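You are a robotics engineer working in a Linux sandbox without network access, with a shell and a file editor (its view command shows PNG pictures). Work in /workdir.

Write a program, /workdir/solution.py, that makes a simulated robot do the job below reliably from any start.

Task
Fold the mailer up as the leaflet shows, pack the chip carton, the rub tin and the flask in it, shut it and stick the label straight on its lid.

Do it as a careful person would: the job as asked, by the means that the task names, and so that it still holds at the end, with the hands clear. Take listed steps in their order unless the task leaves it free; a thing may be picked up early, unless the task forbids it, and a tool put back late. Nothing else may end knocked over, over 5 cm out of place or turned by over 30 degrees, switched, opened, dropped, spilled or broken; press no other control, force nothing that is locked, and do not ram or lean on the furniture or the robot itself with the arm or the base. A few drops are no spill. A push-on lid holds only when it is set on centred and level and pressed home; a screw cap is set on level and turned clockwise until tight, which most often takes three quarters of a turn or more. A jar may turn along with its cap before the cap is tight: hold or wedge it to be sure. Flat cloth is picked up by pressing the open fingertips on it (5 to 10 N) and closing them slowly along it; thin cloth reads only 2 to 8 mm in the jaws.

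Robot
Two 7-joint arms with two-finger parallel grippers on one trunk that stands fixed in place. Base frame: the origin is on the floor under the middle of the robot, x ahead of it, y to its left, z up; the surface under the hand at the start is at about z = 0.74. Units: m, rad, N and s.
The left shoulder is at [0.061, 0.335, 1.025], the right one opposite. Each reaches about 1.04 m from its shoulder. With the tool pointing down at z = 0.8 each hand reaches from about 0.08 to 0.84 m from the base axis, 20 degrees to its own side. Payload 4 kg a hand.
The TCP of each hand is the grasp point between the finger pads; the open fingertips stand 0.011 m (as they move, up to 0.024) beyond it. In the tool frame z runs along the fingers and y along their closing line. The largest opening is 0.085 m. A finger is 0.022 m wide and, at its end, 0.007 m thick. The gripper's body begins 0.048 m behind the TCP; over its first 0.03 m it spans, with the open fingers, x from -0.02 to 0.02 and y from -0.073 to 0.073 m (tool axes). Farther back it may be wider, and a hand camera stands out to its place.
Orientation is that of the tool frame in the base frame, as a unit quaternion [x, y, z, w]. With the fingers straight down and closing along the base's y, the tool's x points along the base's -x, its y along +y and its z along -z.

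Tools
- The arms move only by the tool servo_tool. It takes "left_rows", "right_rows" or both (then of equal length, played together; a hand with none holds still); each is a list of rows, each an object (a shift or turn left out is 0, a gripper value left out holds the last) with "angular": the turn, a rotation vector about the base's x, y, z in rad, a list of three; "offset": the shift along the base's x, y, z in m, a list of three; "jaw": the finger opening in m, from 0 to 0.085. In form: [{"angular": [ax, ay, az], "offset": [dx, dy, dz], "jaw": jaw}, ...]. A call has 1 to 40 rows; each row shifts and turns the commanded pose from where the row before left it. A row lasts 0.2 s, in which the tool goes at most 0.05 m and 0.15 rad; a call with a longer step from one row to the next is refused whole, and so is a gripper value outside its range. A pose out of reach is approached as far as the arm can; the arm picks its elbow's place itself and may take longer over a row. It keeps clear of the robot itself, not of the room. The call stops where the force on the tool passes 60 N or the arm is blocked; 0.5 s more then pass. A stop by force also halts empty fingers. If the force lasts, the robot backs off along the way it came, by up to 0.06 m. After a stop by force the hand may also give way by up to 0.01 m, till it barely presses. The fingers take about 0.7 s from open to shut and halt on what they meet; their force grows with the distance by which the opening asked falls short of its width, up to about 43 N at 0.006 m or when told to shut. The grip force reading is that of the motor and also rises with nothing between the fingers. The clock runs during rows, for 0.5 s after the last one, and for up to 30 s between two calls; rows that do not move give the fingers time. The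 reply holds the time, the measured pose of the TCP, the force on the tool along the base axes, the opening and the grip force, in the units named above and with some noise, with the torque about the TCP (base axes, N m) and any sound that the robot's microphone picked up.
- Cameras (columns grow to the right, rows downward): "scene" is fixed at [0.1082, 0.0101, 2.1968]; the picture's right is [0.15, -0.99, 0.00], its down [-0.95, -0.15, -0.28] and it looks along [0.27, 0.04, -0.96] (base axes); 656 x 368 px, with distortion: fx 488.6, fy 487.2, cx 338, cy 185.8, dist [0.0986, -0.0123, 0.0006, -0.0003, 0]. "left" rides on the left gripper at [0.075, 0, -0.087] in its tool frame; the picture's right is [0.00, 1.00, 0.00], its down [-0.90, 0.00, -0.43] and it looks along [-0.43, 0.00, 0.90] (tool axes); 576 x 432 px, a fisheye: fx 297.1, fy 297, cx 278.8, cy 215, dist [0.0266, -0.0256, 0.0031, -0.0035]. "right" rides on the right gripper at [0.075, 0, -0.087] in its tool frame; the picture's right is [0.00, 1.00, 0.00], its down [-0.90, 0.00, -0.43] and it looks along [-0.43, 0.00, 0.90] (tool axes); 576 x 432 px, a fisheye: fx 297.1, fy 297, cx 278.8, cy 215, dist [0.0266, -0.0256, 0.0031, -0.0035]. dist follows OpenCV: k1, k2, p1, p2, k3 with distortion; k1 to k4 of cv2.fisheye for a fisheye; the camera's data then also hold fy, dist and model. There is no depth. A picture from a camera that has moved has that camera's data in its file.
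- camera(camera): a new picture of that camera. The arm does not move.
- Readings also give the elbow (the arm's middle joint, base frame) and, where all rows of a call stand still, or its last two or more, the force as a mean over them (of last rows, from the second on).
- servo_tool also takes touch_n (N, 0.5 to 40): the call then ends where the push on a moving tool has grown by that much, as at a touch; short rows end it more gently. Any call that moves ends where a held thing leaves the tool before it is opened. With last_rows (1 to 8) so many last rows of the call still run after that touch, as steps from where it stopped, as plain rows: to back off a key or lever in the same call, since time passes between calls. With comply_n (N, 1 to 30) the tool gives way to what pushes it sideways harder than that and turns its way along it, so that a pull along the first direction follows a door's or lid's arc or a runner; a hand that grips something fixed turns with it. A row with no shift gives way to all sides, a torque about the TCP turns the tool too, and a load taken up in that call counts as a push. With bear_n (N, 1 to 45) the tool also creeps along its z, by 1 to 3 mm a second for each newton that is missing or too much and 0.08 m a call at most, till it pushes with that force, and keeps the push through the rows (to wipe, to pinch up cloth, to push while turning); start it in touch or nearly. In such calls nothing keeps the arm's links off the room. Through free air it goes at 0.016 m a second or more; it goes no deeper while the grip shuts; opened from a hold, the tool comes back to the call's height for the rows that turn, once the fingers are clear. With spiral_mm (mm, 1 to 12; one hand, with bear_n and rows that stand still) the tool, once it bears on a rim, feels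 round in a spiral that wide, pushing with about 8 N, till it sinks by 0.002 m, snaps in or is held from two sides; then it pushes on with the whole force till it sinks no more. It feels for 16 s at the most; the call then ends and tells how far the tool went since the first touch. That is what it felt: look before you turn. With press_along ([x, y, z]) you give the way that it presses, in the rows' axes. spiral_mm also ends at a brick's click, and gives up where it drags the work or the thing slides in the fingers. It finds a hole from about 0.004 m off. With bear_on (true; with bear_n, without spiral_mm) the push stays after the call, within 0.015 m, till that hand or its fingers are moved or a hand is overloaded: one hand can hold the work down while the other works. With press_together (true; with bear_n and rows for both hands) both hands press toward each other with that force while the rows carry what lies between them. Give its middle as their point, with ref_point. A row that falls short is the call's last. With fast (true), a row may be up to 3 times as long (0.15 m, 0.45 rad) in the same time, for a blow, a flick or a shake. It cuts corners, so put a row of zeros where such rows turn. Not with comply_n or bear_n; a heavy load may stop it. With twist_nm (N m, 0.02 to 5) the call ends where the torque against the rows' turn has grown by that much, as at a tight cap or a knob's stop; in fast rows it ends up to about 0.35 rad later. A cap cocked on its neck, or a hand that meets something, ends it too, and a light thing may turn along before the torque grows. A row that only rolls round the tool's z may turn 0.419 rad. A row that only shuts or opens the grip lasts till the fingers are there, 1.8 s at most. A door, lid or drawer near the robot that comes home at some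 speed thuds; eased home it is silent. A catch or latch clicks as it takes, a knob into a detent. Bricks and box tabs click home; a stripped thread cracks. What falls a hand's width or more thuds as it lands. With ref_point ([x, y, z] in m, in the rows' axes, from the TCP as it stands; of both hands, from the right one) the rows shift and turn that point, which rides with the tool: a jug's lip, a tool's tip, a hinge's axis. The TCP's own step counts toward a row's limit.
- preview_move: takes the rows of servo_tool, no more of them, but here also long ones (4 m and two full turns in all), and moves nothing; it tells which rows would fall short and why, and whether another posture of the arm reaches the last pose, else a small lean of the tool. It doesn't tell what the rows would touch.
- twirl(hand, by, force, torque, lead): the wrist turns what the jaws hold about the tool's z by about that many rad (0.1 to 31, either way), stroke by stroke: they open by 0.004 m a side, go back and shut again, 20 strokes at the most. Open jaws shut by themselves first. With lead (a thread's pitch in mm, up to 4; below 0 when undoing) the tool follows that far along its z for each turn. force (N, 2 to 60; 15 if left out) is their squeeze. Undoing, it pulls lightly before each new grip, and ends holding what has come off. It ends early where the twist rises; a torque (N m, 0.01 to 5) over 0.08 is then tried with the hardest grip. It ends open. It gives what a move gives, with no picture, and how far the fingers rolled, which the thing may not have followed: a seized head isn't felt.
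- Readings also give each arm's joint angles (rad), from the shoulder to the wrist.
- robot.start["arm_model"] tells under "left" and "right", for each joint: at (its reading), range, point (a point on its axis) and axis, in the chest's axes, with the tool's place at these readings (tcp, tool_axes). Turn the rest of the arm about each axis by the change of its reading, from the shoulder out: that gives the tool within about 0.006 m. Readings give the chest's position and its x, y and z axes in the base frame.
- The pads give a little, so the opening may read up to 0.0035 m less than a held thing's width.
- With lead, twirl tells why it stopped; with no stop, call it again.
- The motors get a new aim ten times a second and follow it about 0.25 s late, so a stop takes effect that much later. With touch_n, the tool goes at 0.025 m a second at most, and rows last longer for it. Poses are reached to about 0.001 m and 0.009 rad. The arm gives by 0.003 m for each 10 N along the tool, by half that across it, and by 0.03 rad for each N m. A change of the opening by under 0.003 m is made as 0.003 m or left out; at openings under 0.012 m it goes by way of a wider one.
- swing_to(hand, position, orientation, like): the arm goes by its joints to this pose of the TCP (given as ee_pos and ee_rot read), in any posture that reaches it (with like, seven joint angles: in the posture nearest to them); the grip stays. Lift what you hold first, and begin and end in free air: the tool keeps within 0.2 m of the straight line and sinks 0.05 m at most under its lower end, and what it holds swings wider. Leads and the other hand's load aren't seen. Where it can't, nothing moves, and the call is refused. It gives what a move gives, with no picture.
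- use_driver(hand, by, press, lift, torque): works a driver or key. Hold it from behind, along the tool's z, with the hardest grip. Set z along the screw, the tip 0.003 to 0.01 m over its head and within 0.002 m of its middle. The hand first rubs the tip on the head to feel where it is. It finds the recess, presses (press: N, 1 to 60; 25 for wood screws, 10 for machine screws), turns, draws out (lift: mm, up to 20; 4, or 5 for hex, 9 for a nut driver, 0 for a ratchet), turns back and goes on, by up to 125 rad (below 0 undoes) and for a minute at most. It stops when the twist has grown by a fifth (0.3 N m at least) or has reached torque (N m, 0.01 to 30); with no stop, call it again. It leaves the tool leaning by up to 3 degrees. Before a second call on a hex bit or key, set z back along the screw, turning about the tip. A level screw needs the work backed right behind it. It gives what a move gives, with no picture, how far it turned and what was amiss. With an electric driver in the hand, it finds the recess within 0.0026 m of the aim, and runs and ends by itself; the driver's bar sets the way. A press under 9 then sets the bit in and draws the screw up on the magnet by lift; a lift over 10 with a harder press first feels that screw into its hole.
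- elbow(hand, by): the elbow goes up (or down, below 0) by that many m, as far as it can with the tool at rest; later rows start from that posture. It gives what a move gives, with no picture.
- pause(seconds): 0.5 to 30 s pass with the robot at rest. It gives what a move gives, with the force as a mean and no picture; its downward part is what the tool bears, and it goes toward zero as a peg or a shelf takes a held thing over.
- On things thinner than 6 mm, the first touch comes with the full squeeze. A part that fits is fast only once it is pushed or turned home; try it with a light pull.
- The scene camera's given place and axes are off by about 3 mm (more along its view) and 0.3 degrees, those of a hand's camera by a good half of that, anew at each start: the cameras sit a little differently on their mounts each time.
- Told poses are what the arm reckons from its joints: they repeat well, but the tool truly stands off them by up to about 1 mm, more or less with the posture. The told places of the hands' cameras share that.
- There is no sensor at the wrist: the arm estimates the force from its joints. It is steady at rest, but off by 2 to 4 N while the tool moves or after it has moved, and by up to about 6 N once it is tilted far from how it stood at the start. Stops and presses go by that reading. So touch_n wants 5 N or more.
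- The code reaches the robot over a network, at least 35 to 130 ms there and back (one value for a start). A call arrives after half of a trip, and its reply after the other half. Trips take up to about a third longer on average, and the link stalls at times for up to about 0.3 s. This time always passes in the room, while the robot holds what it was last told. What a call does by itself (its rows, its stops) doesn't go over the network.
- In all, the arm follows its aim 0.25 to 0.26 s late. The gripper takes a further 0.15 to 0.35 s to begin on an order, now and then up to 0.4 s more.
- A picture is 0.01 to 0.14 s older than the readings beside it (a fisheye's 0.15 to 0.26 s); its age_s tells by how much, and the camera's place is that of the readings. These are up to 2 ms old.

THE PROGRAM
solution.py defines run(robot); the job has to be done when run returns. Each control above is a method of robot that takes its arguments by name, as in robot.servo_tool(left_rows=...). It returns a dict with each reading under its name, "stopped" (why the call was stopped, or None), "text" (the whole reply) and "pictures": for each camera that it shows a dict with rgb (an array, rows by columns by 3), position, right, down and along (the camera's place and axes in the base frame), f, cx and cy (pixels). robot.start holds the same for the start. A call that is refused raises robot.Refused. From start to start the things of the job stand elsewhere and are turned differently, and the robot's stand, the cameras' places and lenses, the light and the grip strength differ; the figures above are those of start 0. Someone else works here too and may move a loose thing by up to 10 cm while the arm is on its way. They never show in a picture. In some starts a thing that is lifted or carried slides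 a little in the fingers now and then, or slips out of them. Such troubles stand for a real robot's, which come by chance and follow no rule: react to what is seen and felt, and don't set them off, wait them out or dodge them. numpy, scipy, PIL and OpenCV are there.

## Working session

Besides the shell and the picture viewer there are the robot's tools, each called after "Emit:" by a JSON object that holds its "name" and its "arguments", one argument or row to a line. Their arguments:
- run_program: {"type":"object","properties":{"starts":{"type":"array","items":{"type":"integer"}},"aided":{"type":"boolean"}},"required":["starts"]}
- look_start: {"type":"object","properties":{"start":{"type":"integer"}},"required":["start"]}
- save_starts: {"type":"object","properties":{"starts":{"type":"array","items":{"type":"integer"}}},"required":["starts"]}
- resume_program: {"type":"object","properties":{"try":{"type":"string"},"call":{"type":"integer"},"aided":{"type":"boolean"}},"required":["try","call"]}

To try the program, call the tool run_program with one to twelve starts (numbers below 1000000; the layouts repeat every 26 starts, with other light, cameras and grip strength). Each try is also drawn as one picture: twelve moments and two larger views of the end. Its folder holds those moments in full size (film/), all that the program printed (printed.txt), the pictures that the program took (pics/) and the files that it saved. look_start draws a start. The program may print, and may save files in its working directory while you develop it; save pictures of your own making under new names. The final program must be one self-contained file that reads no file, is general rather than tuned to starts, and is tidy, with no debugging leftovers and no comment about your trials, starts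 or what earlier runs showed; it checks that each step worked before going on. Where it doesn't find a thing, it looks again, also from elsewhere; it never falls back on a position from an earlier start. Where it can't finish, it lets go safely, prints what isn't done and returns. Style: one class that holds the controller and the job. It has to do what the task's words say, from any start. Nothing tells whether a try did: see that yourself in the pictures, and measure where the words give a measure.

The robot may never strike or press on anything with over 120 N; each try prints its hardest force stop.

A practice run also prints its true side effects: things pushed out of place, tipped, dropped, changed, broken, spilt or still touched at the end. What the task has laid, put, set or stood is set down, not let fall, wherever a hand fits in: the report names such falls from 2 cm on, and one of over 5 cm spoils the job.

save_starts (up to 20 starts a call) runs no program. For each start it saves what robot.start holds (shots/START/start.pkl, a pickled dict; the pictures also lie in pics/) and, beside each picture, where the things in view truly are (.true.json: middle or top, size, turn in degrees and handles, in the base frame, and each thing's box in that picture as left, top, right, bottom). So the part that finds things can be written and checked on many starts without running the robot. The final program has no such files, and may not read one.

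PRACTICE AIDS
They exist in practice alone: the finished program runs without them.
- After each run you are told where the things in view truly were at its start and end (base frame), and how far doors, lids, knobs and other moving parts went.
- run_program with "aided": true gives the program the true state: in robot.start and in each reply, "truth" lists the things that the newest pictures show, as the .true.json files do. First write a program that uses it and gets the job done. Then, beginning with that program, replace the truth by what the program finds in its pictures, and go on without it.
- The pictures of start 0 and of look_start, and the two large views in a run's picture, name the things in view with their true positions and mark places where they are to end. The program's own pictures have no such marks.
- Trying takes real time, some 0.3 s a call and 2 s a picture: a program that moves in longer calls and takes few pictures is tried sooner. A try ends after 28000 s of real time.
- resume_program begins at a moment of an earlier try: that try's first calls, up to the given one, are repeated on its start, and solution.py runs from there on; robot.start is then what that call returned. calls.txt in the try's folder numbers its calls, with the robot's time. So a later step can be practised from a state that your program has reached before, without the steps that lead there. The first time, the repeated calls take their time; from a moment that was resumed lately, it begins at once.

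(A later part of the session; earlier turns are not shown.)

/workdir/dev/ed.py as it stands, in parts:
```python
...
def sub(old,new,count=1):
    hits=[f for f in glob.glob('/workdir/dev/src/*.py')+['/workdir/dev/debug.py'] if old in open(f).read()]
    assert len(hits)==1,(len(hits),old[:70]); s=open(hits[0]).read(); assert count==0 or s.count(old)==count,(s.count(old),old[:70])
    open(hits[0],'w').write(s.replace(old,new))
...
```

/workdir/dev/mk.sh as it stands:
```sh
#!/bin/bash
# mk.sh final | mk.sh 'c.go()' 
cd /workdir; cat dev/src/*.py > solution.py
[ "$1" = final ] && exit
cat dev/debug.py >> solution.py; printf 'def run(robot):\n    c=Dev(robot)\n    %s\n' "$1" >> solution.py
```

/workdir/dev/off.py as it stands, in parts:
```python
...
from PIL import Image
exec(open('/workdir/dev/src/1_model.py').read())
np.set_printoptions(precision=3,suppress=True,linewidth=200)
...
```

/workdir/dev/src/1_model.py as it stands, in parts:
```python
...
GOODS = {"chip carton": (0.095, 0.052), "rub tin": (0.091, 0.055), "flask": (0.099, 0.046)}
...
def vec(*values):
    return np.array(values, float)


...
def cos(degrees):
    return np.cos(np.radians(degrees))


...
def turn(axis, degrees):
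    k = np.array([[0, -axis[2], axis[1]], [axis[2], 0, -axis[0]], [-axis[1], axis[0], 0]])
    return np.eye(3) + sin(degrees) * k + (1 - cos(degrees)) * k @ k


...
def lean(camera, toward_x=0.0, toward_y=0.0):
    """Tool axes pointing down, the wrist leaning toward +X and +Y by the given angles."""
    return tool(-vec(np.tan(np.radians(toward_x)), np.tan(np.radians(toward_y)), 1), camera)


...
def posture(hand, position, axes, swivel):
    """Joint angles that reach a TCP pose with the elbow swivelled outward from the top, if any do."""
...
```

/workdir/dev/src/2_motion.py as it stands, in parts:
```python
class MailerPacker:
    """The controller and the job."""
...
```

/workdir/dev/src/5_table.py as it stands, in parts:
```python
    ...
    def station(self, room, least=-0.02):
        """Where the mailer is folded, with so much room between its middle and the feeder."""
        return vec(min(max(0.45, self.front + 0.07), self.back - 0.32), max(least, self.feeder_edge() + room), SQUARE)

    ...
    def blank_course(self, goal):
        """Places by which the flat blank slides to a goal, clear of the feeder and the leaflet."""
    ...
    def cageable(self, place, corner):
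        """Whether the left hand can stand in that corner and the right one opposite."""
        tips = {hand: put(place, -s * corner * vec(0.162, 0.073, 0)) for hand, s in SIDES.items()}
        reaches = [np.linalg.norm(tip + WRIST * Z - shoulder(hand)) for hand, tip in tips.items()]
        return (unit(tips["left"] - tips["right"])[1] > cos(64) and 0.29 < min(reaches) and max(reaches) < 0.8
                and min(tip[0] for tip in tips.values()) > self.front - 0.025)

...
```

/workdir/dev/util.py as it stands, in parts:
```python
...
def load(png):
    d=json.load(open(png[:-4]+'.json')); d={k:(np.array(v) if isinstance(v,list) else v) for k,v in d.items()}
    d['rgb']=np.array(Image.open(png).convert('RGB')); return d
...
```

```bash
cd /workdir/dev; cat src/6_fold.py
```

```text
    # Finger work on flaps. A flap turns about a hinge point from the direction out toward up.

    @staticmethod
    def under(hinge, out, up, angle, reach, axes, shape=FINGERS):
        """Where the fingertips lie against a flap's underside, so far from its hinge."""
        along, away = out * cos(angle) + up * sin(angle), out * sin(angle) - up * cos(angle)
        return hinge + reach * along + (CARD / 2 + (shape @ axes.T @ -away).max()) * away

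    def against(self, hinge, out, up, angle, length, overlap, axes, shape=FINGERS):
        """Where the fingers touch a flap, with their tips or, if they lean over it, with their sides."""
        along, away = out * cos(angle) + up * sin(angle), out * sin(angle) - up * cos(angle)
        back = -axes[:, 2]
        if back @ away >= 0 or back @ along < 0.3:
            return self.under(hinge, out, up, angle, length - overlap, axes, shape)
        shaft = unit(along * (back @ along) + away * (back @ away))
        flank = unit(away - shaft * (away @ shaft))
        edge = hinge + length * along + CARD / 2 * away + (shape @ axes.T @ -flank).max() * flank
        return edge - shaft * min(overlap, (edge[2] - 0.005) / max(shaft[2], 1e-6))

    def shove(self, hinge, out, reach, axes, first, last):
        """The path that pushes a wall up from one angle to another; axes gives the tool's for each."""
        return [(self.under(hinge, out, Z, a, reach, axes(a)), axes(a), 0.0) for a in span(first, last)]

    def press(self, hand, u, v, axes, force, top=0.12):
        """Holds the blank down with open fingertips."""
        self.let_go(hand)
        self.travel(hand, (vec(u, v, 0.008), axes, OPEN), top)
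        if not any(self.task.values()) and self.tip(HANDS[-SIDES[hand]])[2] > 0.15:
            self.watch(HANDS[-SIDES[hand]])
        self.sync(hand)
        zero = self.force(hand)
        self.task[hand] = "press"
        self.shift(hand, -0.014 * Z, 0.05)
        self.bear(hand, force, zero)

    def prise(self, hand, hinge, out, length, axes, push):
        """Starts a flat flap's fold by pressing on its edge and rolling it up."""
        back = (FINGERS[FINGERS[:, 2] == 0] @ axes.T @ -out).max()

        def pose(angle, depth, height=-0.0008):
            return hinge + (length - depth) * (out * cos(angle) + Z * sin(angle)) + back * out + height * Z, axes, 0.0

        self.travel(hand, pose(0, -0.006, 0.006))
        self.sync(hand)
        zero, depth = self.force(hand), 0.003
        self.run(hand, [pose(0, -0.006), pose(0, depth)], 0.03)
        for _ in range(4):
            lack = push - (self.force(hand) - zero) @ out
            if lack < 1.5:
                break
            depth += min(0.004, lack / 2200)
            self.run(hand, [pose(0, depth)], 0.03)
        self.run(hand, [pose(a, depth) for a in span(2, 44, 4)], 0.04)
        self.run(hand, [pose(a, depth) for a in span(44, 22, 5)] + [pose(22, -0.014)], 0.06)

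    def overfold(self, hand, hinge, out, axes, first):
        """Folds a wall nearly flat onto the base, so that it springs back to upright."""
        goal, aim, marks = 161, 158, np.arange(130, 181)
        heights = np.array([self.under(hinge, out, Z, a, 0.06, axes(a))[2] for a in marks])
        self.run(hand, self.shove(hinge, out, 0.06, axes, first, aim), 0.08)
        for _ in range(12):
            angle = np.interp(-self.tip(hand)[2], -heights, marks)
            if angle > goal - 1:
                break
            if aim - angle < 10 and aim < goal + 9:
                aim = min(goal + 9, aim + max(1.5, 11 - (aim - angle)))
                self.run(hand, self.shove(hinge, out, 0.06, axes, aim, aim), 0.03)
            else:
                self.pause(1)
        self.run(hand, self.shove(hinge, out, 0.06, axes, goal + 2, goal + 2), 0.03)
        self.pause(2)
        self.run(hand, self.shove(hinge, out, 0.06, axes, goal, 84), 0.08)

    # The front and back walls

    def hold_base(self, s):
        self.press(HANDS[s], s * 0.03, 0.035, lean(-Y, 0, 12), vec(0, 4, 32))

    def hold_side(self, s):
        self.press(HANDS[s], s * 0.195, 0.0, lean(s * X, s * 10), vec(0, -3, 34), top=0.06)

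    def front_side(self):
        """The side whose hand has room to work between the mailer and the robot."""
        return 1 if self.box[1] > 0.05 else -1

    def crease_front(self):
        def axes(angle):
            return lean(-s * X, 0, np.interp(angle, [20, 90], [-25, -10]))

        s = self.front_side()
        hand, hinge = HANDS[s], vec(s * 0.015, -0.059, CARD / 2)
        self.post(hand)
        self.hold_base(-s)
        self.prise(hand, vec(s * 0.025, -0.059, 0), -Y, 0.0703, lean(-s * X, 0, -3), 13)
        path = self.shove(hinge, -Y, 0.058, axes, 22, 105)
        self.run(hand, [(path[0][0] - 0.02 * Y, *path[0][1:])] + path, 0.08)
        self.run(hand, self.shove(hinge, -Y, 0.058, axes, 105, 45), 0.1)
        self.shift(hand, vec(0, -0.02, 0.05))
        self.let_go(HANDS[-s])

    def crease_back(self):
        """Raises the back wall, with the lid on it, by its left ear."""
        hand, level = "left", tool(X * cos(28) - Y * sin(28), Y)
        hinge, corner = vec(-0.095, 0.088, CARD / 2), vec(-0.095, 0.059, CARD / 2)

        def ear(angle):
            return -X * cos(angle) + Z * sin(angle)

        def fork(angle, depth, jaw=0.03):
            edge = hinge + 0.054 * ear(angle) - CARD / 2 * ear(angle + 90)
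            return edge - depth * ear(55) + jaw / 2 * ear(145), turn(Y, 55) @ level, jaw

        def stroke(wall, bend):
            rotation = turn(X, wall) @ turn(Y, bend)
            return corner + rotation @ held, rotation @ level, 0.0

        self.post(hand)
        self.hold_base(1)
        self.prise(hand, vec(-0.095, 0.092, 0), -X, 0.054, lean(Y, -3, 0), 9)
        tip, axes, jaw = fork(16, 0.003)
        self.travel(hand, (tip - 0.012 * X + 0.03 * Z, axes, jaw), 0)
        self.run(hand, [(tip - 0.012 * X, axes, jaw)]
                 + [fork(16 + 39 * t, 0.003 + 0.025 * t) for t in np.linspace(0, 1, 7)], 0.06)
        self.run(hand, [(*fork(55, 0.028, CARD)[:2], 0.0)], 0.03)
        self.task[hand] = "ear"
        held = turn(Y, -55) @ (self.here(hand)[0] - corner)
        self.hold_side(1)
        self.run(hand, [stroke(a, np.interp(a, [20, 85], [55, 0])) for a in range(5, 126, 5)], 0.08, spin=0.6)
        self.pause(2)
        self.run(hand, [stroke(a, 0) for a in range(120, 64, -5)], 0.06, spin=0.6)
        self.let_go(hand)
        self.let_go("right")

    def stand_back(self):
        def axes(angle):
            return lean(X, *np.interp(angle, [90, 135], [1, 0]) * vec(-30, 25))

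        hinge, first = vec(0.01, 0.059, CARD / 2), min(65, self.bends["back wall"] + 5)
        tip, start, jaw = self.shove(hinge, Y, 0.06, axes, first, first)[0]
        self.post("left")
        self.hold_side(1)
        self.travel("left", (tip + 0.06 * Y - 0.2 * X, start, jaw), 0.1, self.shove(hinge, Y, 0.06, axes, first, 160))
        self.shift("left", 0.2 * X)
        self.overfold("left", hinge, Y, axes, first)
        tip, end, jaw = self.here("left")
        self.run("left", [(tip + 0.03 * Y, end, jaw), (tip + 0.03 * Y - 0.24 * X, end, jaw)])
        self.let_go("right")

    def stand_front(self):
        def axes(angle):
            return lean(-s * X, s * 10, np.interp(angle, [50, 90, 130], [-20, -15, -10]))

        s = self.front_side()
        hand, hinge = HANDS[s], vec(-s * 0.02, -0.059, CARD / 2)
        path = self.shove(hinge, -Y, 0.06, axes, 35, 160)
        self.post(hand)
        self.hold_side(-s)
        self.travel(hand, (path[0][0] - 0.02 * Y, *path[0][1:]), 0.1, path)
        self.overfold(hand, hinge, -Y, axes, 35)
        self.shift(hand, 0.06 * Z)
        self.let_go(HANDS[-s])

    # Holding and moving the mailer by its front wall

    def take_handle(self, hand):
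        s = SIDES[hand]
        if self.task[hand] == "wall":
            return
        self.let_go(HANDS[-s])
        self.look(hand)
        tip, axes = vec(s * 0.05, -0.0605, 0.044), lean(s * X, s * 20, -2)
        self.travel(hand, (tip - 0.045 * axes[:, 2] - 0.003 * Y, axes, 0.045), 0.13, [(tip, axes, 0.0)])
        self.watch(HANDS[-s])
        self.run(hand, [(tip - 0.003 * Y, axes, 0.045)], 0.1)
        self.run(hand, [(tip, axes, 0.02)], 0.03)
        self.grip(hand, 0.0)
        self.task[hand] = "wall"

    def carry(self, hand, place):
        """Takes the mailer by its front wall and draws it to a place."""
        self.take_handle(hand)
        if np.linalg.norm((place - self.box)[:2]) > 0.012 or abs(wrap(place[2] - self.box[2])) > 4:
            tip, axes, jaw = self.here(hand)
            goal = local(self.frame, put(place, tip)), turn(Z, place[2] - self.frame[2]) @ axes, jaw
            other = HANDS[-SIDES[hand]]
            if (place[1] - self.box[1]) * SIDES[other] < 0:
                self.box = place
                self.post(other)
                self.box = self.frame
            self.run(hand, [(tip + 0.002 * Z, axes, jaw), (goal[0] + 0.002 * Z, *goal[1:]), goal], 0.1)
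            self.box = self.frame = place

    # The ears and the side walls

    def ear_path(self, s, wall, first, last):
        path = []
        for angle in span(first, last, 8):
            if wall == "back":
                hinge, inward = vec(s * 0.095, 0.059, np.interp(angle, [60, 110], [0.015, 0.03])), -Y
                axes = lean(s * X, s * np.interp(angle, [0, 30, 60, 95, 130, 160], [40, 42, 45, 32, 15, 5]),
                            np.interp(angle, [-5, 25, 55, 90, 130, 160], [12, -3, -20, -21, -22, -23]))
            else:
                hinge, inward = vec(s * 0.095, -0.059, 0.036), Y
                axes = lean(-Y, s * np.interp(angle, [0, 90, 160], [5, 8, 5]),
                            np.interp(angle, [0, 45, 130, 160], [-8, 0, 6, 8]))
            path.append((self.against(hinge, s * X, inward, angle, 0.054, 0.013, axes), axes, 0.0))
        return path

    def steady(self, s):
        """Has the other hand hold the mailer where side s can be folded, and measures it there."""
        holder, place = HANDS[-s], self.station(0.4 if s > 0 else 0.29)
        if self.task[holder] != "wall":
            self.carry(holder, place)
            self.look(HANDS[s])

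    def fold_ears(self, s):
        hand = HANDS[s]
        self.steady(s)
        for wall, top, lead_in in (("back", 0.12, [vec(0.06 * s, 0.02, 0.03), 0.02 * Y]), ("front", 0.1, [-0.01 * Y])):
            path = self.ear_path(s, wall, -55, 158)
            path = [(path[0][0] + offset, *path[0][1:]) for offset in lead_in] + path
            self.travel(hand, path[0], top, path)
            self.run(hand, path[1:], 0.09)
            self.pause(4)
            self.run(hand, self.ear_path(s, wall, 158, 75), 0.1)
            self.shift(hand, 0.07 * Z)

    def roll_path(self, s, first, last):
        """Rolls a side over: one finger leads the inner wall round and the other backs the outer wall."""
        def direction(angle):
            return s * X * cos(angle) + Z * sin(angle)

        path = []
        for angle in span(first, last, 5):
            outer = np.interp(angle, [0, 20, 60, 115], [0, 8, 35, 90])
            top = np.interp(angle, [0, 20, 60, 115, 180, 254], [0, 10, 17, 20, 52, 86])
            hinge = vec(s * 0.0983, 0, CARD / 2) + 0.071 * direction(outer) + 0.0069 * direction(outer + top)
            tilt = np.interp(angle, [20, 60, 110, 150, 205, 250], [30, 30, 20, 12, 10, -11])
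            axes = lean(-Y, s * tilt, -6)
            reach = np.interp(angle, [90, 125, 170, 250], [0.048, 0.057, 0.057, 0.051])
            sense = np.sign(axes[0, 1] * s)
            outward = sense * axes[:, 1]
            pad = self.against(hinge, s * X, Z, angle, 0.0683, 0.0683 - reach, axes, FINGER * [1, -sense, 1])
            backing = np.interp(angle, [170, 195], [0.108, 0.1008]) - 0.037 * sin(min(tilt, 0))
            jaw = (backing - s * pad[0]) / (s * outward[0]) * np.interp(angle, [135, 172], [0, 1])
            path.append((pad + outward * jaw / 2, axes, max(jaw, 0)))
        return path

    def lift_side(self, s):
        """Starts the folds of a flat side by pressing on its end and rolling it up."""
        def pose(angle, depth=None, height=0.0):
            if depth is None:
                depth = np.interp(angle, [0, 8, 20, 45], [0.003, 0.004, 0.008, 0.011])
            tilt = np.interp(angle, [3, 14], [2, 30])
            end = vec(s * 0.0983, 0, CARD / 2 + height) + (0.1462 - depth) * vec(s * cos(angle), 0, sin(angle))
            beyond = np.interp(angle, [5, 20], [0.0021, 0.004])
            return (end + 0.006 * vec(s * cos(tilt), 0, -sin(tilt)) - beyond * vec(s * sin(tilt), 0, cos(tilt)),
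                    lean(-Y, s * tilt, -6), 0.0)

        hand = HANDS[s]
        self.travel(hand, pose(0, -0.007, 0.006), 0.1, [pose(a) for a in (0, 10, 20, 45)] + self.roll_path(s, 20, 250))
        self.run(hand, [pose(0, -0.007), pose(0)], 0.03)
        self.run(hand, [pose(a) for a in span(1, 14, 1.5)], 0.04)
        self.run(hand, [pose(a) for a in span(16, 28, 3)], 0.06)
        self.run(hand, [pose(a) for a in span(30, 48, 3)], 0.06)
        self.run(hand, [pose(a) for a in span(45, 22, 5)] + [pose(22, -0.02)], 0.08)

    def roll_side(self, s):
        """Rolls a side over the ears and squeezes it until its tabs click into the base."""
        def clamp(tilt, gap, jaw):
            axes = lean(-Y, s * tilt, -6)
            outward = axes[:, 1] * np.sign(axes[0, 1] * s)
            return vec(s * 0.0998, 0, 0.059) + 0.037 * axes[:, 2] - outward * gap / 2, axes, jaw

        hand = HANDS[s]
        self.steady(s)
        tip, axes, jaw = self.roll_path(s, 20, 20)[0]
        behind = [(tip + 0.02 * s * X + height * Z, axes, jaw) for height in (0.01, 0)]
        if self.bends[hand + " outer wall"] < 12:
            self.lift_side(s)
            self.run(hand, behind, 0.1)
        else:
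            self.travel(hand, behind[1], 0.16, self.roll_path(s, 20, 250))
        self.run(hand, self.roll_path(s, 20, 135), 0.1)
        self.sounds = ""
        for first, last in ((135, 175), (175, 215), (215, 250)):
            self.run(hand, self.roll_path(s, first, last), 0.04)
        self.run(hand, [clamp(7 * t - 11, 0.033 - 0.015 * t, 0.031 - 0.019 * t) for t in np.linspace(0, 1, 7)], 0.03)
        self.run(hand, [clamp(4 * t - 4, 0.018 - 0.008 * t, 0.012 - 0.012 * t) for t in np.linspace(0, 1, 5)], 0.03)
        self.shift(hand, -0.019 * Z, 0.02)
        self.shift(hand, 0.01 * Z, 0.03)
        self.grip(hand, 0.025)
        self.shift(hand, 0.09 * Z)

    # The lid

    @staticmethod
    def tuck_pinch(s, bend, jaw=0.0, back=0.0):
        axes, rotation = lean(s * X, s * 62), turn(X, bend)
        return LID_HINGE + 0.1145 * Z + rotation @ (vec(s * 0.05, 0, 0.04) - back * axes[:, 2]), rotation @ axes, jaw

    def hold_tuck(self, s):
        hand, bend = HANDS[s], max(0, self.bends["tuck"])
        self.post(HANDS[-s])
        self.travel(hand, self.tuck_pinch(s, bend, 0.05, 0.06), 0.2, [self.tuck_pinch(s, a) for a in range(0, 110, 10)])
        self.watch(HANDS[-s])
        self.run(hand, [self.tuck_pinch(s, bend, 0.05)], 0.1)
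        self.run(hand, [self.tuck_pinch(s, bend, 0.02)], 0.03)
        self.grip(hand, 0.0)
        self.task[hand] = "tuck"

    def wing_path(self, s, first, last):
        path = []
        for angle in span(first, last, 8):
            axes = lean(s * X, s * np.interp(angle, [0, 60, 100, 140, 175], [50, 50, 40, 25, 15]),
                        np.interp(angle, [0, 45, 90, 130, 175], [5, -10, -20, -30, -38]))
            path.append((self.against(vec(s * 0.087, 0.06, 0.138), s * X, -Y, angle, 0.061, 0.014, axes), axes, 0.0))
        return path

    def fold_wing(self, s):
        hand, path = HANDS[s], self.wing_path(s, -15, 177)
        tip, axes, jaw = path[0]
        self.hold_tuck(-s)
        self.travel(hand, (tip + vec(0.05 * s, 0.01, 0.02), axes, jaw), 0.16, path)
        self.run(hand, [(tip + 0.01 * Y, axes, jaw)] + path, 0.09)
        self.pause(4)
        self.run(hand, self.wing_path(s, 177, 85), 0.1)
        self.shift(hand, vec(0.08 * s, -0.03, 0))
        self.let_go(HANDS[-s])

    def fold_tuck(self):
        self.hold_tuck(-1)
        self.run("left", [self.tuck_pinch(-1, a) for a in span(max(0, self.bends["tuck"]), 106)], 0.1)
        self.pause(5)
        self.run("left", [self.tuck_pinch(-1, a) for a in span(106, 55)], 0.1)
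        self.let_go("left")

    def shut(self):
        """Pinches the tuck in against the lid, steers it behind the front wall and presses the lid home."""
        def roof(lid, tuck):
            ridge = LID_HINGE + turn(X, lid) @ (0.1145 * Z)
            return (ridge + turn(X, lid + tuck) @ vec(0, CARD / 2, 0.044),
                    ridge + turn(X, lid) @ vec(0, CARD / 2, -0.04))

        def straddle(front, tilt, jaw):
            return front + vec(0, cos(tilt), -sin(tilt)) * jaw / 2, lean(-X, 0, tilt), jaw

        def slope(front, back):
            return np.degrees(np.arctan2(front[2] - back[2], back[1] - front[1]))

        def pinch(first, last):
            path = []
            for tuck in span(first, last, 3):
                lid = np.interp(tuck, [40, 49, 60, 72, 85, 100, 113], [0, 0, 25, 40, 49, 53, 55])
                front, back = roof(max(lid, min(self.bends["lid"], 40)), tuck)
                jaw = min(OPEN, np.linalg.norm(back - front) + np.interp(tuck, [70, 85], [0.02, 0]))
                path.append(straddle(front, min(slope(front, back), np.interp(tuck, [50, 72], [-18, 8])), jaw))
            return path

        hand, start = "left", np.clip(self.bends["tuck"] - 9, 30, 60)
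        tip, axes, jaw = pinch(start, start)[0]
        self.post("right")
        self.travel(hand, (tip + 0.02 * Z, axes, jaw), 0.25, pinch(start, 113))
        self.watch("right")
        for first, last, speed in ((start, 72, 0.06), (72, 95, 0.04), (95, 113, 0.04)):
            self.run(hand, pinch(first, last), speed)
        holds = [roof(lid, 113) for lid in span(55, 63, 2)]
        self.run(hand, [straddle(front, slope(front, back), np.linalg.norm(back - front)) for front, back in holds], 0.03)
        path, narrow = [], self.jaw[hand]
        for lid in span(63, 90, 2):
            tilt, jaw = np.interp(lid, [63, 80], [slope(*holds[-1]), 0]), np.interp(lid, [63, 76], [narrow, OPEN])
            path.append(straddle(roof(lid, 113)[1] - vec(0, cos(tilt), -sin(tilt)) * jaw, tilt, jaw))
        self.run(hand, path[:8], 0.03)
        self.run(hand, path[8:], 0.03)
        self.shift(hand, -0.004 * Z, 0.02)
        self.shift(hand, 0.01 * Z, 0.02)
        self.shift(hand, 0.06 * Z, 0.05)
```

```bash
cd /workdir/dev; cat debug.py; echo -----; cat dry.py; echo -----; cat dryall.sh ed.py L mont.py; ls /tmp/lay.pkl
```

```text
# ---------------------------------------------------------------- practice only
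import inspect, pickle, os, time, traceback
LOG=open('log.txt','w')
def log(*a): print(*a,file=LOG,flush=True)
def fmt(v,n=0): return ','.join('%.*f'%(n,x) for x in v)
def ab(n): return ''.join(w[0] for w in n.split())
SKIP={'move','run','shift','grip','pause','note','<lambda>','wrapper','achieve','bend','view','swing','<listcomp>'}
STATE=('frame','aim','jaw','task','mounts','mount_information','table_colour','front','left','back','box','label','goods','packed','bends','loose','sounds')
class Spy:
    def __init__(s,robot,c): s.r=robot; s.c=c; s.Refused=robot.Refused; s.start=robot.start
    def __getattr__(s,k):
        f=getattr(s.r,k)
        def wrapper(**kw):
            try: r=f(**kw)
            except s.Refused as e: log('REFUSED',k,e); raise
            s.c.spy(k,kw,r); return r
        return wrapper
class Dev(MailerPacker):
    def __init__(self,robot):
        if 'arm_model' not in robot.start: robot.start['arm_model']=pickle.load(open('/workdir/shots/0/start.pkl','rb'))['arm_model']
        self.T={}; self.n=0; self.last={}; self.seen={h:np.zeros(3) for h in SIDES}; self.looks=[]; self.states=[]; self.pics=0
        super().__init__(Spy(robot,self)); self.truth(robot.start)
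    def truth(self,r):
        if 'truth' not in r: return
        for t in self.T.values(): t['old']=True
        for t in r['truth']: self.T[t['name'].replace('mailer ','').replace('lid wing','wing').replace('tuck flap','tuck')]=dict(t)
        if 'mailer' in self.T:
            V=turn(Z,self.T['mailer']['yaw'])@Y
            for w,sg in (('back',1),('front',-1)):
                if self.T.get(w+' wall',{'old':1}).get('old'):
                    for n in ('left %s ear'%w,'right %s ear'%w):
                        t=self.T.get(n)
                        if t and not t.get('old'):
                            a=np.array(t['axis']); th=np.degrees(np.arctan2(a[2],sg*a@V))%180; self.T[w+' wall']=dict(now=th if th<175 else 0)
    def changes(self):
        out=[]
        for n,t in sorted(self.T.items()):
            if 'now' in t and abs(t['now']-self.last.get(n,0))>1.9: self.last[n]=t['now']; out.append('%s=%d'%(ab(n),round(t['now'])))
            if 'now' not in t and 'centre' in t and n!='inside':
                p=np.r_[np.array(t['centre'])*1000,t['yaw'],t['tilt']]
                if n in self.last and abs(p-self.last[n]).max()>2.5 and n not in self.task.values(): out.append('%s(%s)'%(n.split()[-1],fmt(p)))
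                if n not in self.last or abs(p-self.last[n]).max()>2.5: self.last[n]=p
        return ' '.join(out)
    def spy(self,k,kw,r):
        self.n+=1; self.truth(r); keep=self.now; self.now=r
        tag='<'.join([f.function for f in inspect.stack(0)[1:9] if f.function not in SKIP][:2])
        hands=[h for h in SIDES if h+'_rows' in kw or kw.get('hand')==h or abs(self.force(h)-self.seen[h]).max()>5]
        for h in hands: self.seen[h]=self.force(h)
        s=[ '%s(%s) F(%s)'%(h[0],fmt(self.tip(h)*1000),fmt(self.force(h)))+(' o%.1f'%(r[h+'_opening']*1000) if 0.0003<r[h+'_opening']<0.084 else '') for h in hands]
        bad=(r['stopped'] or '')[:110]+''.join(l[:200] for l in r['text'].split('\n') if 'out of reach' in l or 'heard' in l)
        if 'as much as' in r['text']: bad='TOUCH'
        if 'reach' in bad: bad+=str([r[h+'_joint angles'] for h in hands])
        ch=self.changes()
        if k not in('pause','camera') or ch or bad or s: log('%d %.0fs'%(self.n,r['time']),tag+('*'+k if k=='swing_to' else ''),*s,'!! '+bad if bad else '','| '+ch if ch else '')
        self.now=keep
    def error(self,p,n,period=360):
        t=self.T.get(n)
        return '?' if t is None else '%s(%s)'%('?'*t.get('old',0),fmt([*(turn(Z,-p[2])[:2,:2]@(p[:2]-t['centre'][:2])*1000),(p[2]-t['yaw']+period/2)%period-period/2],1))
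    def view(self,hand):
        v=super().view(hand); v['n']=self.n; return v
    def fit_mailer(self,views,place,known,loose,calibrate=False):
        t=time.process_time(); out=super().fit_mailer(views,place,known,loose,calibrate); p,b,sh=out
        log('  FIT',inspect.stack(0)[1].function,[v['n'] for v in views],fmt(p*[1000,1000,1]),'err',self.error(p,'mailer'),'share %.2f'%sh,' '.join('%s=%d/%s'%(ab(n),round(b[n]),round(self.T[n]['now']) if n in self.T else '') for n in loose),'%.1fs'%(time.process_time()-t))
        self.looks.append(dict(views=[{k:x for k,x in v.items() if k not in('rgb','light','redness','valid')}|dict(valid=np.packbits(v['valid'])) for v in views],place=place,known=dict(known),loose=loose,truth={k:dict(x) for k,x in self.T.items()},colour=dict(self.table_colour),out=out))
        return out
    def find_goods(self,views,names):
        f=super().find_goods(views,names); log('  GOODS',[v['n'] for v in views],*['%s:%s'%(n.split()[-1],self.error(self.goods[n],n,180) if n in f else '-') for n in names]); return f
    def find_label(self,views):
        f=super().find_label(views); log('  LABEL',[v['n'] for v in views],f and self.error(self.label,'label')); return f
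    def find_table(self,views):
        super().find_table(views); log('  TABLE %.3f %.3f %.3f'%(self.front,self.left,self.back))
    def achieve(self,what,action,*a,**k):
        def act():
            log('== %s @%d %.1fs'%(what,self.n,self.now['time'])); self.states.append((what,self.n,pickle.dumps({k:getattr(self,k) for k in STATE+('T','last') if hasattr(self,k)})))
            try: action()
            except Exception as e: log('TROUBLE',e); raise
        return super().achieve(what,act,*a,**k)
    def restore(self,run,n):
        st=[s for s in pickle.load(open('/workdir/runs/%s/dev.pkl'%run,'rb'))[1] if s[1]==n][-1]
        self.__dict__.update(pickle.loads(st[2])); self.n=n
    def go(self,first=0,last=None,extra=None):
        steps=self.steps()[first:last]+([('extra',extra)] if extra else []); self.steps=lambda:list(steps)
        try: self.work()
        except Exception: log('CRASH',traceback.format_exc())
        finally: pickle.dump((self.looks,self.states),open('dev.pkl','wb')); log('END %.0fs'%self.now['time'])
-----
"""kinematic stand-in: python dry.py first last starts..."""
import sys,os,pickle,time
src=open('/workdir/solution.py').read(); os.makedirs('/tmp/dry%d'%os.getpid(),exist_ok=True); os.chdir('/tmp/dry%d'%os.getpid()); exec(compile(src,'solution.py','exec'))
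LAY=pickle.load(open('/tmp/lay.pkl','rb')); LAY[0]['left']=0.68; LAY[11]['back']=0.8; LAY[19]['back']=0.75; LAY[25]['left']=0.55; LAY[22]['back']=0.8
class R:
    class Refused(Exception): pass
    def __init__(s,n): s.start=pickle.load(open(f'/workdir/shots/{n}/start.pkl','rb')); s.now=dict(s.start); s.notes=[]; s.swings=0
    def where(s): return '<'.join([f.function for f in inspect.stack(0)[2:12] if f.function not in SKIP|{'travel'}][:2])
    def servo_tool(s,**k):
        n=dict(s.now); n['stopped']=None; n['text']='heard: click'
        for h in SIDES:
            rows=k.get(h+'_rows') or []; p=np.array(n[h+'_ee_pos']); Rm=Rotation.from_quat(n[h+'_ee_rot']); q=np.array(n[h+'_joint angles']); over=np.zeros(7); short=0
            assert len(rows)<=40
            for r in rows:
                assert np.linalg.norm(r.get('offset',0))<=0.05 and 0<=r.get('jaw',0)<=0.085; json.dumps(r)
                p=p+r.get('offset',0); Rm=Rotation.from_rotvec(r.get('angular',[0,0,0]))*Rm; n[h+'_opening']=r.get('jaw',n[h+'_opening'])
                for _ in range(6):
                    p1,R1,J,P=s.c.kinematics(h,q); e=np.r_[p-p1,rotvec(Rm.as_matrix()@R1.T)]
                    if abs(e).max()<0.003: break
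                    d=J.T@np.linalg.solve(J@J.T+1e-4*np.eye(6),e); q=q+d/max(1,abs(d).max()/0.25)
                over=np.maximum(over,abs(q)-JOINT_LIMITS); short=max(short,abs(e).max()); n[h+'_elbow']=P[3]
            if rows:
                n[h+'_joint angles']=q; n[h+'_ee_pos']=p; n[h+'_ee_rot']=Rm.as_quat(); m=len(rows)
                if over.max()>0 or short>0.004: s.notes.append('%s %s j%d+%.2f'%(s.where(),h[0],over.argmax()+1,over.max())+(' SHORT' if short>0.004 else ''))
                for g,(_,w) in GOODS.items():
                    if abs(n[h+'_opening']-(w-0.008))<1e-6 and len(rows)==1 and 'offset' not in rows[0]: n[h+'_opening']=w-0.002; s.w=w
                    if s.c.task[h]==g: n[h+'_opening']=w-0.002
                if k.get('touch_n')==6: n['stopped']='as much as was asked'
        n['time']+=0.2*m+0.7; s.now=n; return n
    def swing_to(s,hand,position,orientation,like):
        n=dict(s.now); n[hand+'_ee_pos']=position; n[hand+'_ee_rot']=orientation; n[hand+'_joint angles']=like; n['stopped']=None; n['time']+=5; s.now=n; s.swings+=1; return n
    def pause(s,seconds): s.now['time']+=seconds; return s.now
import json
class Dry(Dev):
    def view(s,h): return {}
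    def find_table(s,v): s.front,s.left,s.back=(s.L[k] for k in('front','left','back'))
    def find_blank(s,v): s.box=s.L['mailer']
    def find_label(s,v): s.label=s.L['label']; return True
    def find_goods(s,v,names):
        for n in names:
            if n not in s.packed: s.goods.setdefault(n,s.L[n])
        return list(names)
    def fit_mailer(s,v,place,known,loose,calibrate=False): return place,known,1.0
    def label_on_lid(s,*a,**k): return vec(0.025,0.003,0)
    def best_route(s,hand,start,goal,top,then,angles=None):
        out=super().best_route(hand,start,goal,top,then,angles); s.route=(s.crowding(out[0][:-1],s.obstacles(hand))); return out
    def travel(s,hand,*a,**k):
        super().travel(hand,*a,**k)
        if s.route>0.25: s.robot.r.notes.append('%s crowd %.1f'%(s.robot.r.where(),s.route))
for n in map(int,sys.argv[3:] or range(26)):
    r=R(n); c=Dry(r); r.c=c; c.L=LAY[n]; t=time.time(); c.go(int(sys.argv[1]),int(sys.argv[2]))
    w=[s[0] for s in c.states]
    print(n,'%.0fs cpu%.0f'%(r.now['time'],time.time()-t),'slides',sum('slide' in x for x in w),'aside',sum('aside' in x for x in w),'swings',r.swings,'; '.join(dict.fromkeys(r.notes)),flush=True)
txt=open('log.txt').read()
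if 'CRASH' in txt: print(txt[txt.index('CRASH'):][:1500])
os.system('cp log.txt /tmp/log.txt')
-----
export OMP_NUM_THREADS=1; cd /workdir
(timeout 560 python dev/dry.py $1 $2 $(seq 0 12) > /tmp/d1.txt 2>&1 & timeout 560 python dev/dry.py $1 $2 $(seq 13 25) > /tmp/d2.txt 2>&1; wait); cat /tmp/d1.txt /tmp/d2.txt | uniq | cut -c1-260
import glob
def sub(old,new,count=1):
    hits=[f for f in glob.glob('/workdir/dev/src/*.py')+['/workdir/dev/debug.py'] if old in open(f).read()]
    assert len(hits)==1,(len(hits),old[:70]); s=open(hits[0]).read(); assert count==0 or s.count(old)==count,(s.count(old),old[:70])
    open(hits[0],'w').write(s.replace(old,new))
def between(first,last,new):
    """replaces from first up to (not including) last"""
    hits=[f for f in glob.glob('/workdir/dev/src/*.py')+['/workdir/dev/debug.py'] if first in open(f).read()]
    assert len(hits)==1,(len(hits),first); s=open(hits[0]).read(); a=s.index(first); b=len(s) if last is None else s.index(last,a+1)
    open(hits[0],'w').write(s[:a]+new+s[b:])
#!/bin/bash
d=$(ls -d /workdir/runs/* | tail -${1:-1} | head -1); echo $d; cat $d/log.txt
import sys,glob,numpy as np
from PIL import Image
d=sorted(glob.glob('/workdir/runs/*'))[-1] if len(sys.argv)<4 else glob.glob('/workdir/runs/%s*'%sys.argv[3])[0]
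fs=[f for f in sorted(glob.glob(d+'/pics/*.png'),key=lambda f:int(f.split('/')[-1].split('_')[0])) if any(k in f.split('/')[-1] for k in sys.argv[1].split(','))][-int(sys.argv[2]):]
ims=[np.array(Image.open(f).convert('RGB')) for f in fs]; H=max(i.shape[0] for i in ims); W=max(i.shape[1] for i in ims); n=min(len(ims),3 if len(ims)!=4 else 2)
out=np.zeros((H*((len(ims)+n-1)//n),W*n,3),np.uint8)
for k,i in enumerate(ims): out[k//n*H:k//n*H+i.shape[0],k%n*W:k%n*W+i.shape[1]]=i
Image.fromarray(out).save('/workdir/pics/m.png'); print([f.split('/')[-1] for f in fs])
/tmp/lay.pkl
```

```bash
cd /workdir/dev; cat > t_cage.py <<'E'
import pickle,sys,numpy as np
exec(''.join(open(f'/workdir/dev/src/{f}').read() for f in ['1_model.py','2_motion.py','3_sight.py','4_look.py','5_table.py']))
LAY=pickle.load(open('/tmp/lay.pkl','rb')); LAY[0]['left']=0.68; LAY[11]['back']=0.8; LAY[19]['back']=0.75; LAY[25]['left']=0.55; LAY[22]['back']=0.8
class R: start=pickle.load(open('/workdir/shots/0/start.pkl','rb'))
for n in map(int,sys.argv[1:] or range(26)):
    L=LAY[n]; c=MailerPacker(R); c.front,c.left,c.back=L['front'],L['left'],L['back']; c.box=L['mailer']; c.label=L['label']; c.goods={g:L[g] for g in GOODS}
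    goal=c.station(0.29); course=c.blank_course(goal)
    corners = [vec(u, v, 0) for u in (-1, 1) for v in (-1, 1)]
    print(n,'front %.3f back %.3f'%(c.front,c.back),np.round(c.box,3),'->',np.round(goal,3),len(course))
    for k in corners: print('    ',k[:2],''.join('#' if c.cageable(p,k) else '.' for p in course))
    if len(sys.argv)>1: print(np.round(course[::4],3).tolist())
E
python t_cage.py 5 12 15 19 23 4 13
```

```text
5 front 0.334 back 0.838 [ 0.513 -0.047 46.   ] -> [ 4.5e-01 -2.0e-02 -9.0e+01] 40
     [-1. -1.] ............................############
     [-1.  1.] ...............#########################
     [ 1. -1.] ........................................
     [1. 1.] ##############..........................
[[0.513, -0.047, 46.0], [0.52, -0.091, 33.847], [0.526, -0.132, 21.694], [0.526, -0.164, 8.83], [0.511, -0.165, -6.834], [0.497, -0.161, -22.497], [0.484, -0.153, -38.161], [0.474, -0.142, -53.825], [0.463, -0.102, -67.213], [0.455, -0.055, -80.234]]
12 front 0.230 back 0.746 [ 5.22e-01 -1.22e-01  1.28e+02] -> [ 4.26e-01 -2.00e-02 -9.00e+01] 39
     [-1. -1.] ...............########################
     [-1.  1.] ............................###########
     [ 1. -1.] ##############.........................
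     [1. 1.] #......................................
[[0.522, -0.122, 128.0], [0.501, -0.094, 142.755], [0.478, -0.069, 157.51], [0.453, -0.048, 172.264], [0.428, -0.03, 187.019], [0.408, -0.017, 201.847], [0.407, -0.013, 216.992], [0.408, -0.013, 232.137], [0.413, -0.015, 247.282], [0.421, -0.018, 262.427]]
15 front 0.386 back 0.906 [6.35e-01 7.80e-02 9.10e+01] -> [ 4.56e-01 -2.00e-02 -9.00e+01] 50
     [-1. -1.] .......................................###########
     [-1.  1.] ..........................########################
     [ 1. -1.] #############.....................................
     [1. 1.] #########################.........................
[[0.635, 0.078, 91.0], [0.635, 0.033, 77.505], [0.633, -0.011, 64.01], [0.628, -0.054, 50.515], [0.618, -0.075, 35.603], [0.605, -0.082, 19.919], [0.59, -0.085, 4.234], [0.575, -0.084, -11.45], [0.561, -0.079, -27.135], [0.549, -0.07, -42.82], [0.519, -0.057, -57.44], [0.489, -0.041, -71.911], [0.462, -0.024, -86.382]]
19 front 0.226 back 0.750 [ 0.505 -0.181 64.   ] -> [ 4.3e-01 -2.0e-02 -9.0e+01] 49
     [-1. -1.] ..................................###############
     [-1.  1.] ......................###########################
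     [ 1. -1.] ########.........................................
     [1. 1.] ##################...............................
[[0.505, -0.181, 64.0], [0.518, -0.119, 64.0], [0.512, -0.124, 50.002], [0.501, -0.134, 34.251], [0.488, -0.141, 18.501], [0.473, -0.143, 2.75], [0.458, -0.142, -13.0], [0.444, -0.137, -28.75], [0.432, -0.128, -44.501], [0.423, -0.116, -60.251], [0.417, -0.102, -76.002], [0.417, -0.082, -90.0], [0.43, -0.02, -90.0]]
23 front 0.334 back 0.838 [6.99e-01 4.70e-02 9.30e+01] -> [  0.45   0.   -90.  ] 50
     [-1. -1.] .......................................###########
     [-1.  1.] ...........................#######################
     [ 1. -1.] ##############....................................
     [1. 1.] ##########################........................
[[0.699, 0.047, 93.0], [0.663, 0.025, 80.134], [0.624, 0.004, 67.268], [0.582, -0.017, 54.401], [0.554, -0.032, 40.229], [0.541, -0.04, 24.422], [0.526, -0.044, 8.614], [0.511, -0.045, -7.193], [0.497, -0.041, -23.0], [0.484, -0.033, -38.807], [0.47, -0.024, -54.574], [0.459, -0.014, -70.319], [0.451, -0.003, -86.064]]
4 front 0.334 back 0.842 [ 5.28e-01 -6.20e-02 -1.30e+02] -> [ 4.5e-01 -1.6e-02 -9.0e+01] 13
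     [-1. -1.] #############
     [-1.  1.] .############
     [ 1. -1.] .............
     [1. 1.] .............
[[0.528, -0.062, -130.0], [0.499, -0.045, -116.667], [0.473, -0.03, -103.333], [0.45, -0.016, -90.0]]
13 front 0.382 back 0.902 [   0.581   -0.172 -143.   ] -> [ 4.52e-01 -2.00e-02 -9.00e+01] 21
     [-1. -1.] #####################
     [-1.  1.] ......###############
     [ 1. -1.] .....................
     [1. 1.] .....................
[[0.581, -0.172, -143.0], [0.552, -0.14, -132.4], [0.525, -0.109, -121.8], [0.499, -0.078, -111.2], [0.474, -0.049, -100.6], [0.452, -0.02, -90.0]]
```

```bash
cd /workdir/dev; python - <<'E'
from ed import *
sub("[1] > cos(64)","[1] > cos(76)")
exec(open('src/1_model.py').read())
np.set_printoptions(precision=2,suppress=True,linewidth=150)
for p in [(0.48,-0.03,0.84),(0.445,0.16,0.77),(0.5,0.35,0.77),(0.35,0.45,0.77),(0.65,0.45,0.77)]:
  for yaw in (180,155,90,0):
    print(p,yaw,[float(np.round(posture('left',np.array(p),lean(turn(Z,yaw)@X),sw)[6],2)) for sw in (-20,0,20,40,60)])
E
cd ..; dev/mk.sh 'c.go(0,1)'; python dev/dry.py 0 9 0 1; grep -n "pick\|pack" /tmp/log.txt | head -40
```

```text
(0.48, -0.03, 0.84) 180 [2.73, 2.43, 2.14, 1.9, 1.73]
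(0.48, -0.03, 0.84) 155 [-3.12, 2.87, 2.57, 2.33, 2.17]
(0.48, -0.03, 0.84) 90 [-1.98, -2.28, -2.58, -2.82, -2.98]
(0.48, -0.03, 0.84) 0 [-0.41, -0.71, -1.01, -1.25, -1.41]
(0.445, 0.16, 0.77) 180 [-2.98, 2.73, 2.15, 1.82, 1.66]
(0.445, 0.16, 0.77) 155 [-2.55, -3.12, 2.59, 2.26, 2.09]
(0.445, 0.16, 0.77) 90 [-1.41, -1.99, -2.56, -2.89, -3.06]
(0.445, 0.16, 0.77) 0 [0.16, -0.42, -0.99, -1.32, -1.49]
(0.5, 0.35, 0.77) 180 [-2.56, -3.1, 2.66, 2.33, 2.16]
(0.5, 0.35, 0.77) 155 [-2.13, -2.66, 3.09, 2.77, 2.6]
(0.5, 0.35, 0.77) 90 [-0.99, -1.53, -2.06, -2.38, -2.55]
(0.5, 0.35, 0.77) 0 [0.58, 0.05, -0.49, -0.81, -0.98]
(0.35, 0.45, 0.77) 180 [-1.86, -2.75, 2.64, 2.33, 2.19]
(0.35, 0.45, 0.77) 155 [-1.42, -2.31, 3.08, 2.77, 2.63]
(0.35, 0.45, 0.77) 90 [-0.29, -1.18, -2.07, -2.38, -2.52]
(0.35, 0.45, 0.77) 0 [1.28, 0.39, -0.5, -0.81, -0.95]
(0.65, 0.45, 0.77) 180 [-2.67, -2.94, 3.07, 2.86, 2.71]
(0.65, 0.45, 0.77) 155 [-2.23, -2.5, -2.77, -2.99, -3.13]
(0.65, 0.45, 0.77) 90 [-1.1, -1.37, -1.64, -1.86, -2.0]
(0.65, 0.45, 0.77) 0 [0.47, 0.2, -0.07, -0.28, -0.43]
0 767s cpu15 slides 1 aside 0 swings 11 pack<act l j7+0.41; pack<act l j7+0.36; pack<act l j7+0.35
1 802s cpu16 slides 1 aside 0 swings 12 pack<act l j7+0.42; pack<act l j7+0.35; pack<act l j7+0.34
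192:== pack the chip carton @181 497.9s
195:184 504s pick<pack l(-332,220,23) F(0,0,0) o76.0 !! heard: click 
196:185 505s pick<pack l(-332,220,3) F(0,0,0) o76.0 !! heard: click 
197:186 506s pick<pack l(-332,220,-3) F(0,0,0) o50.0 !! heard: click 
198:187 507s pick<pack l(-332,220,19) F(0,0,0) o50.0 !! heard: click 
200:189 520s pack<act l(-0,-5,16) F(0,0,0) o50.0 !! heard: click 
201:190 521s pack<act l(-0,-5,-2) F(0,0,0) o50.0 !! as much as was askedheard: click 
202:191 522s pack<act l(-0,-5,1) F(0,0,0) o64.0 !! heard: click 
203:192 525s pack<act l(-190,-35,100) F(0,0,0) o64.0 !! heard: click 
204:== pack the rub tin @192 525.0s
212:200 547s pick<pack l(-474,-47,23) F(0,0,0) o79.0 !! heard: click 
213:201 548s pick<pack l(-474,-47,3) F(0,0,0) o79.0 !! heard: click 
214:202 549s pick<pack l(-474,-47,-4) F(0,0,0) o53.0 !! heard: click 
215:203 550s pick<pack l(-474,-47,18) F(0,0,0) o53.0 !! heard: click 
217:205 561s pack<act l(-0,-5,32) F(0,0,0) o53.0 !! heard: click 
218:206 563s pack<act l(-0,-5,14) F(0,0,0) o53.0 !! as much as was askedheard: click 
219:207 564s pack<act l(-0,-5,17) F(0,0,0) o67.0 !! heard: click 
220:208 567s pack<act l(-190,-35,100) F(0,0,0) o67.0 !! heard: click 
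221:== pack the flask @208 566.6s
229:216 594s pick<pack l(-476,144,23) F(0,0,0) o70.0 !! heard: click 
230:217 595s pick<pack l(-476,144,3) F(0,0,0) o70.0 !! heard: click 
231:218 596s pick<pack l(-476,144,-3) F(0,0,0) o44.0 !! heard: click 
232:219 597s pick<pack l(-476,144,19) F(0,0,0) o44.0 !! heard: click 
234:221 606s pack<act l(-0,-5,48) F(0,0,0) o44.0 !! heard: click 
235:222 607s pack<act l(-0,-5,30) F(0,0,0) o44.0 !! as much as was askedheard: click 
236:223 608s pack<act l(-0,-5,32) F(0,0,0) o58.0 !! heard: click 
237:224 611s pack<act l(-190,-35,100) F(0,0,0) o58.0 !! heard: click 
503:== pack the chip carton @185 515.5s
506:188 522s pick<pack l(-397,269,23) F(0,0,0) o76.0 !! heard: click 
507:189 523s pick<pack l(-397,269,3) F(0,0,0) o76.0 !! heard: click 
508:190 523s pick<pack l(-397,269,-3) F(0,0,0) o50.0 !! heard: click 
509:191 525s pick<pack l(-397,269,19) F(0,0,0) o50.0 !! heard: click 
511:193 534s pack<act l(-0,-5,16) F(0,0,0) o50.0 !! heard: click 
512:194 536s pack<act l(-0,-5,-2) F(0,0,0) o50.0 !! as much as was askedheard: click 
513:195 537s pack<act l(-0,-5,1) F(0,0,0) o64.0 !! heard: click 
514:196 539s pack<act l(-190,-35,100) F(0,0,0) o64.0 !! heard: click 
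515:== pack the rub tin @196 539.4s
519:200 548s pick<pack l(-409,87,23) F(0,0,0) o79.0 !! heard: click 
520:201 549s pick<pack l(-409,87,3) F(0,0,0) o79.0 !! heard: click 
521:202 550s pick<pack l(-409,87,-4) F(0,0,0) o53.0 !! heard: click 
```

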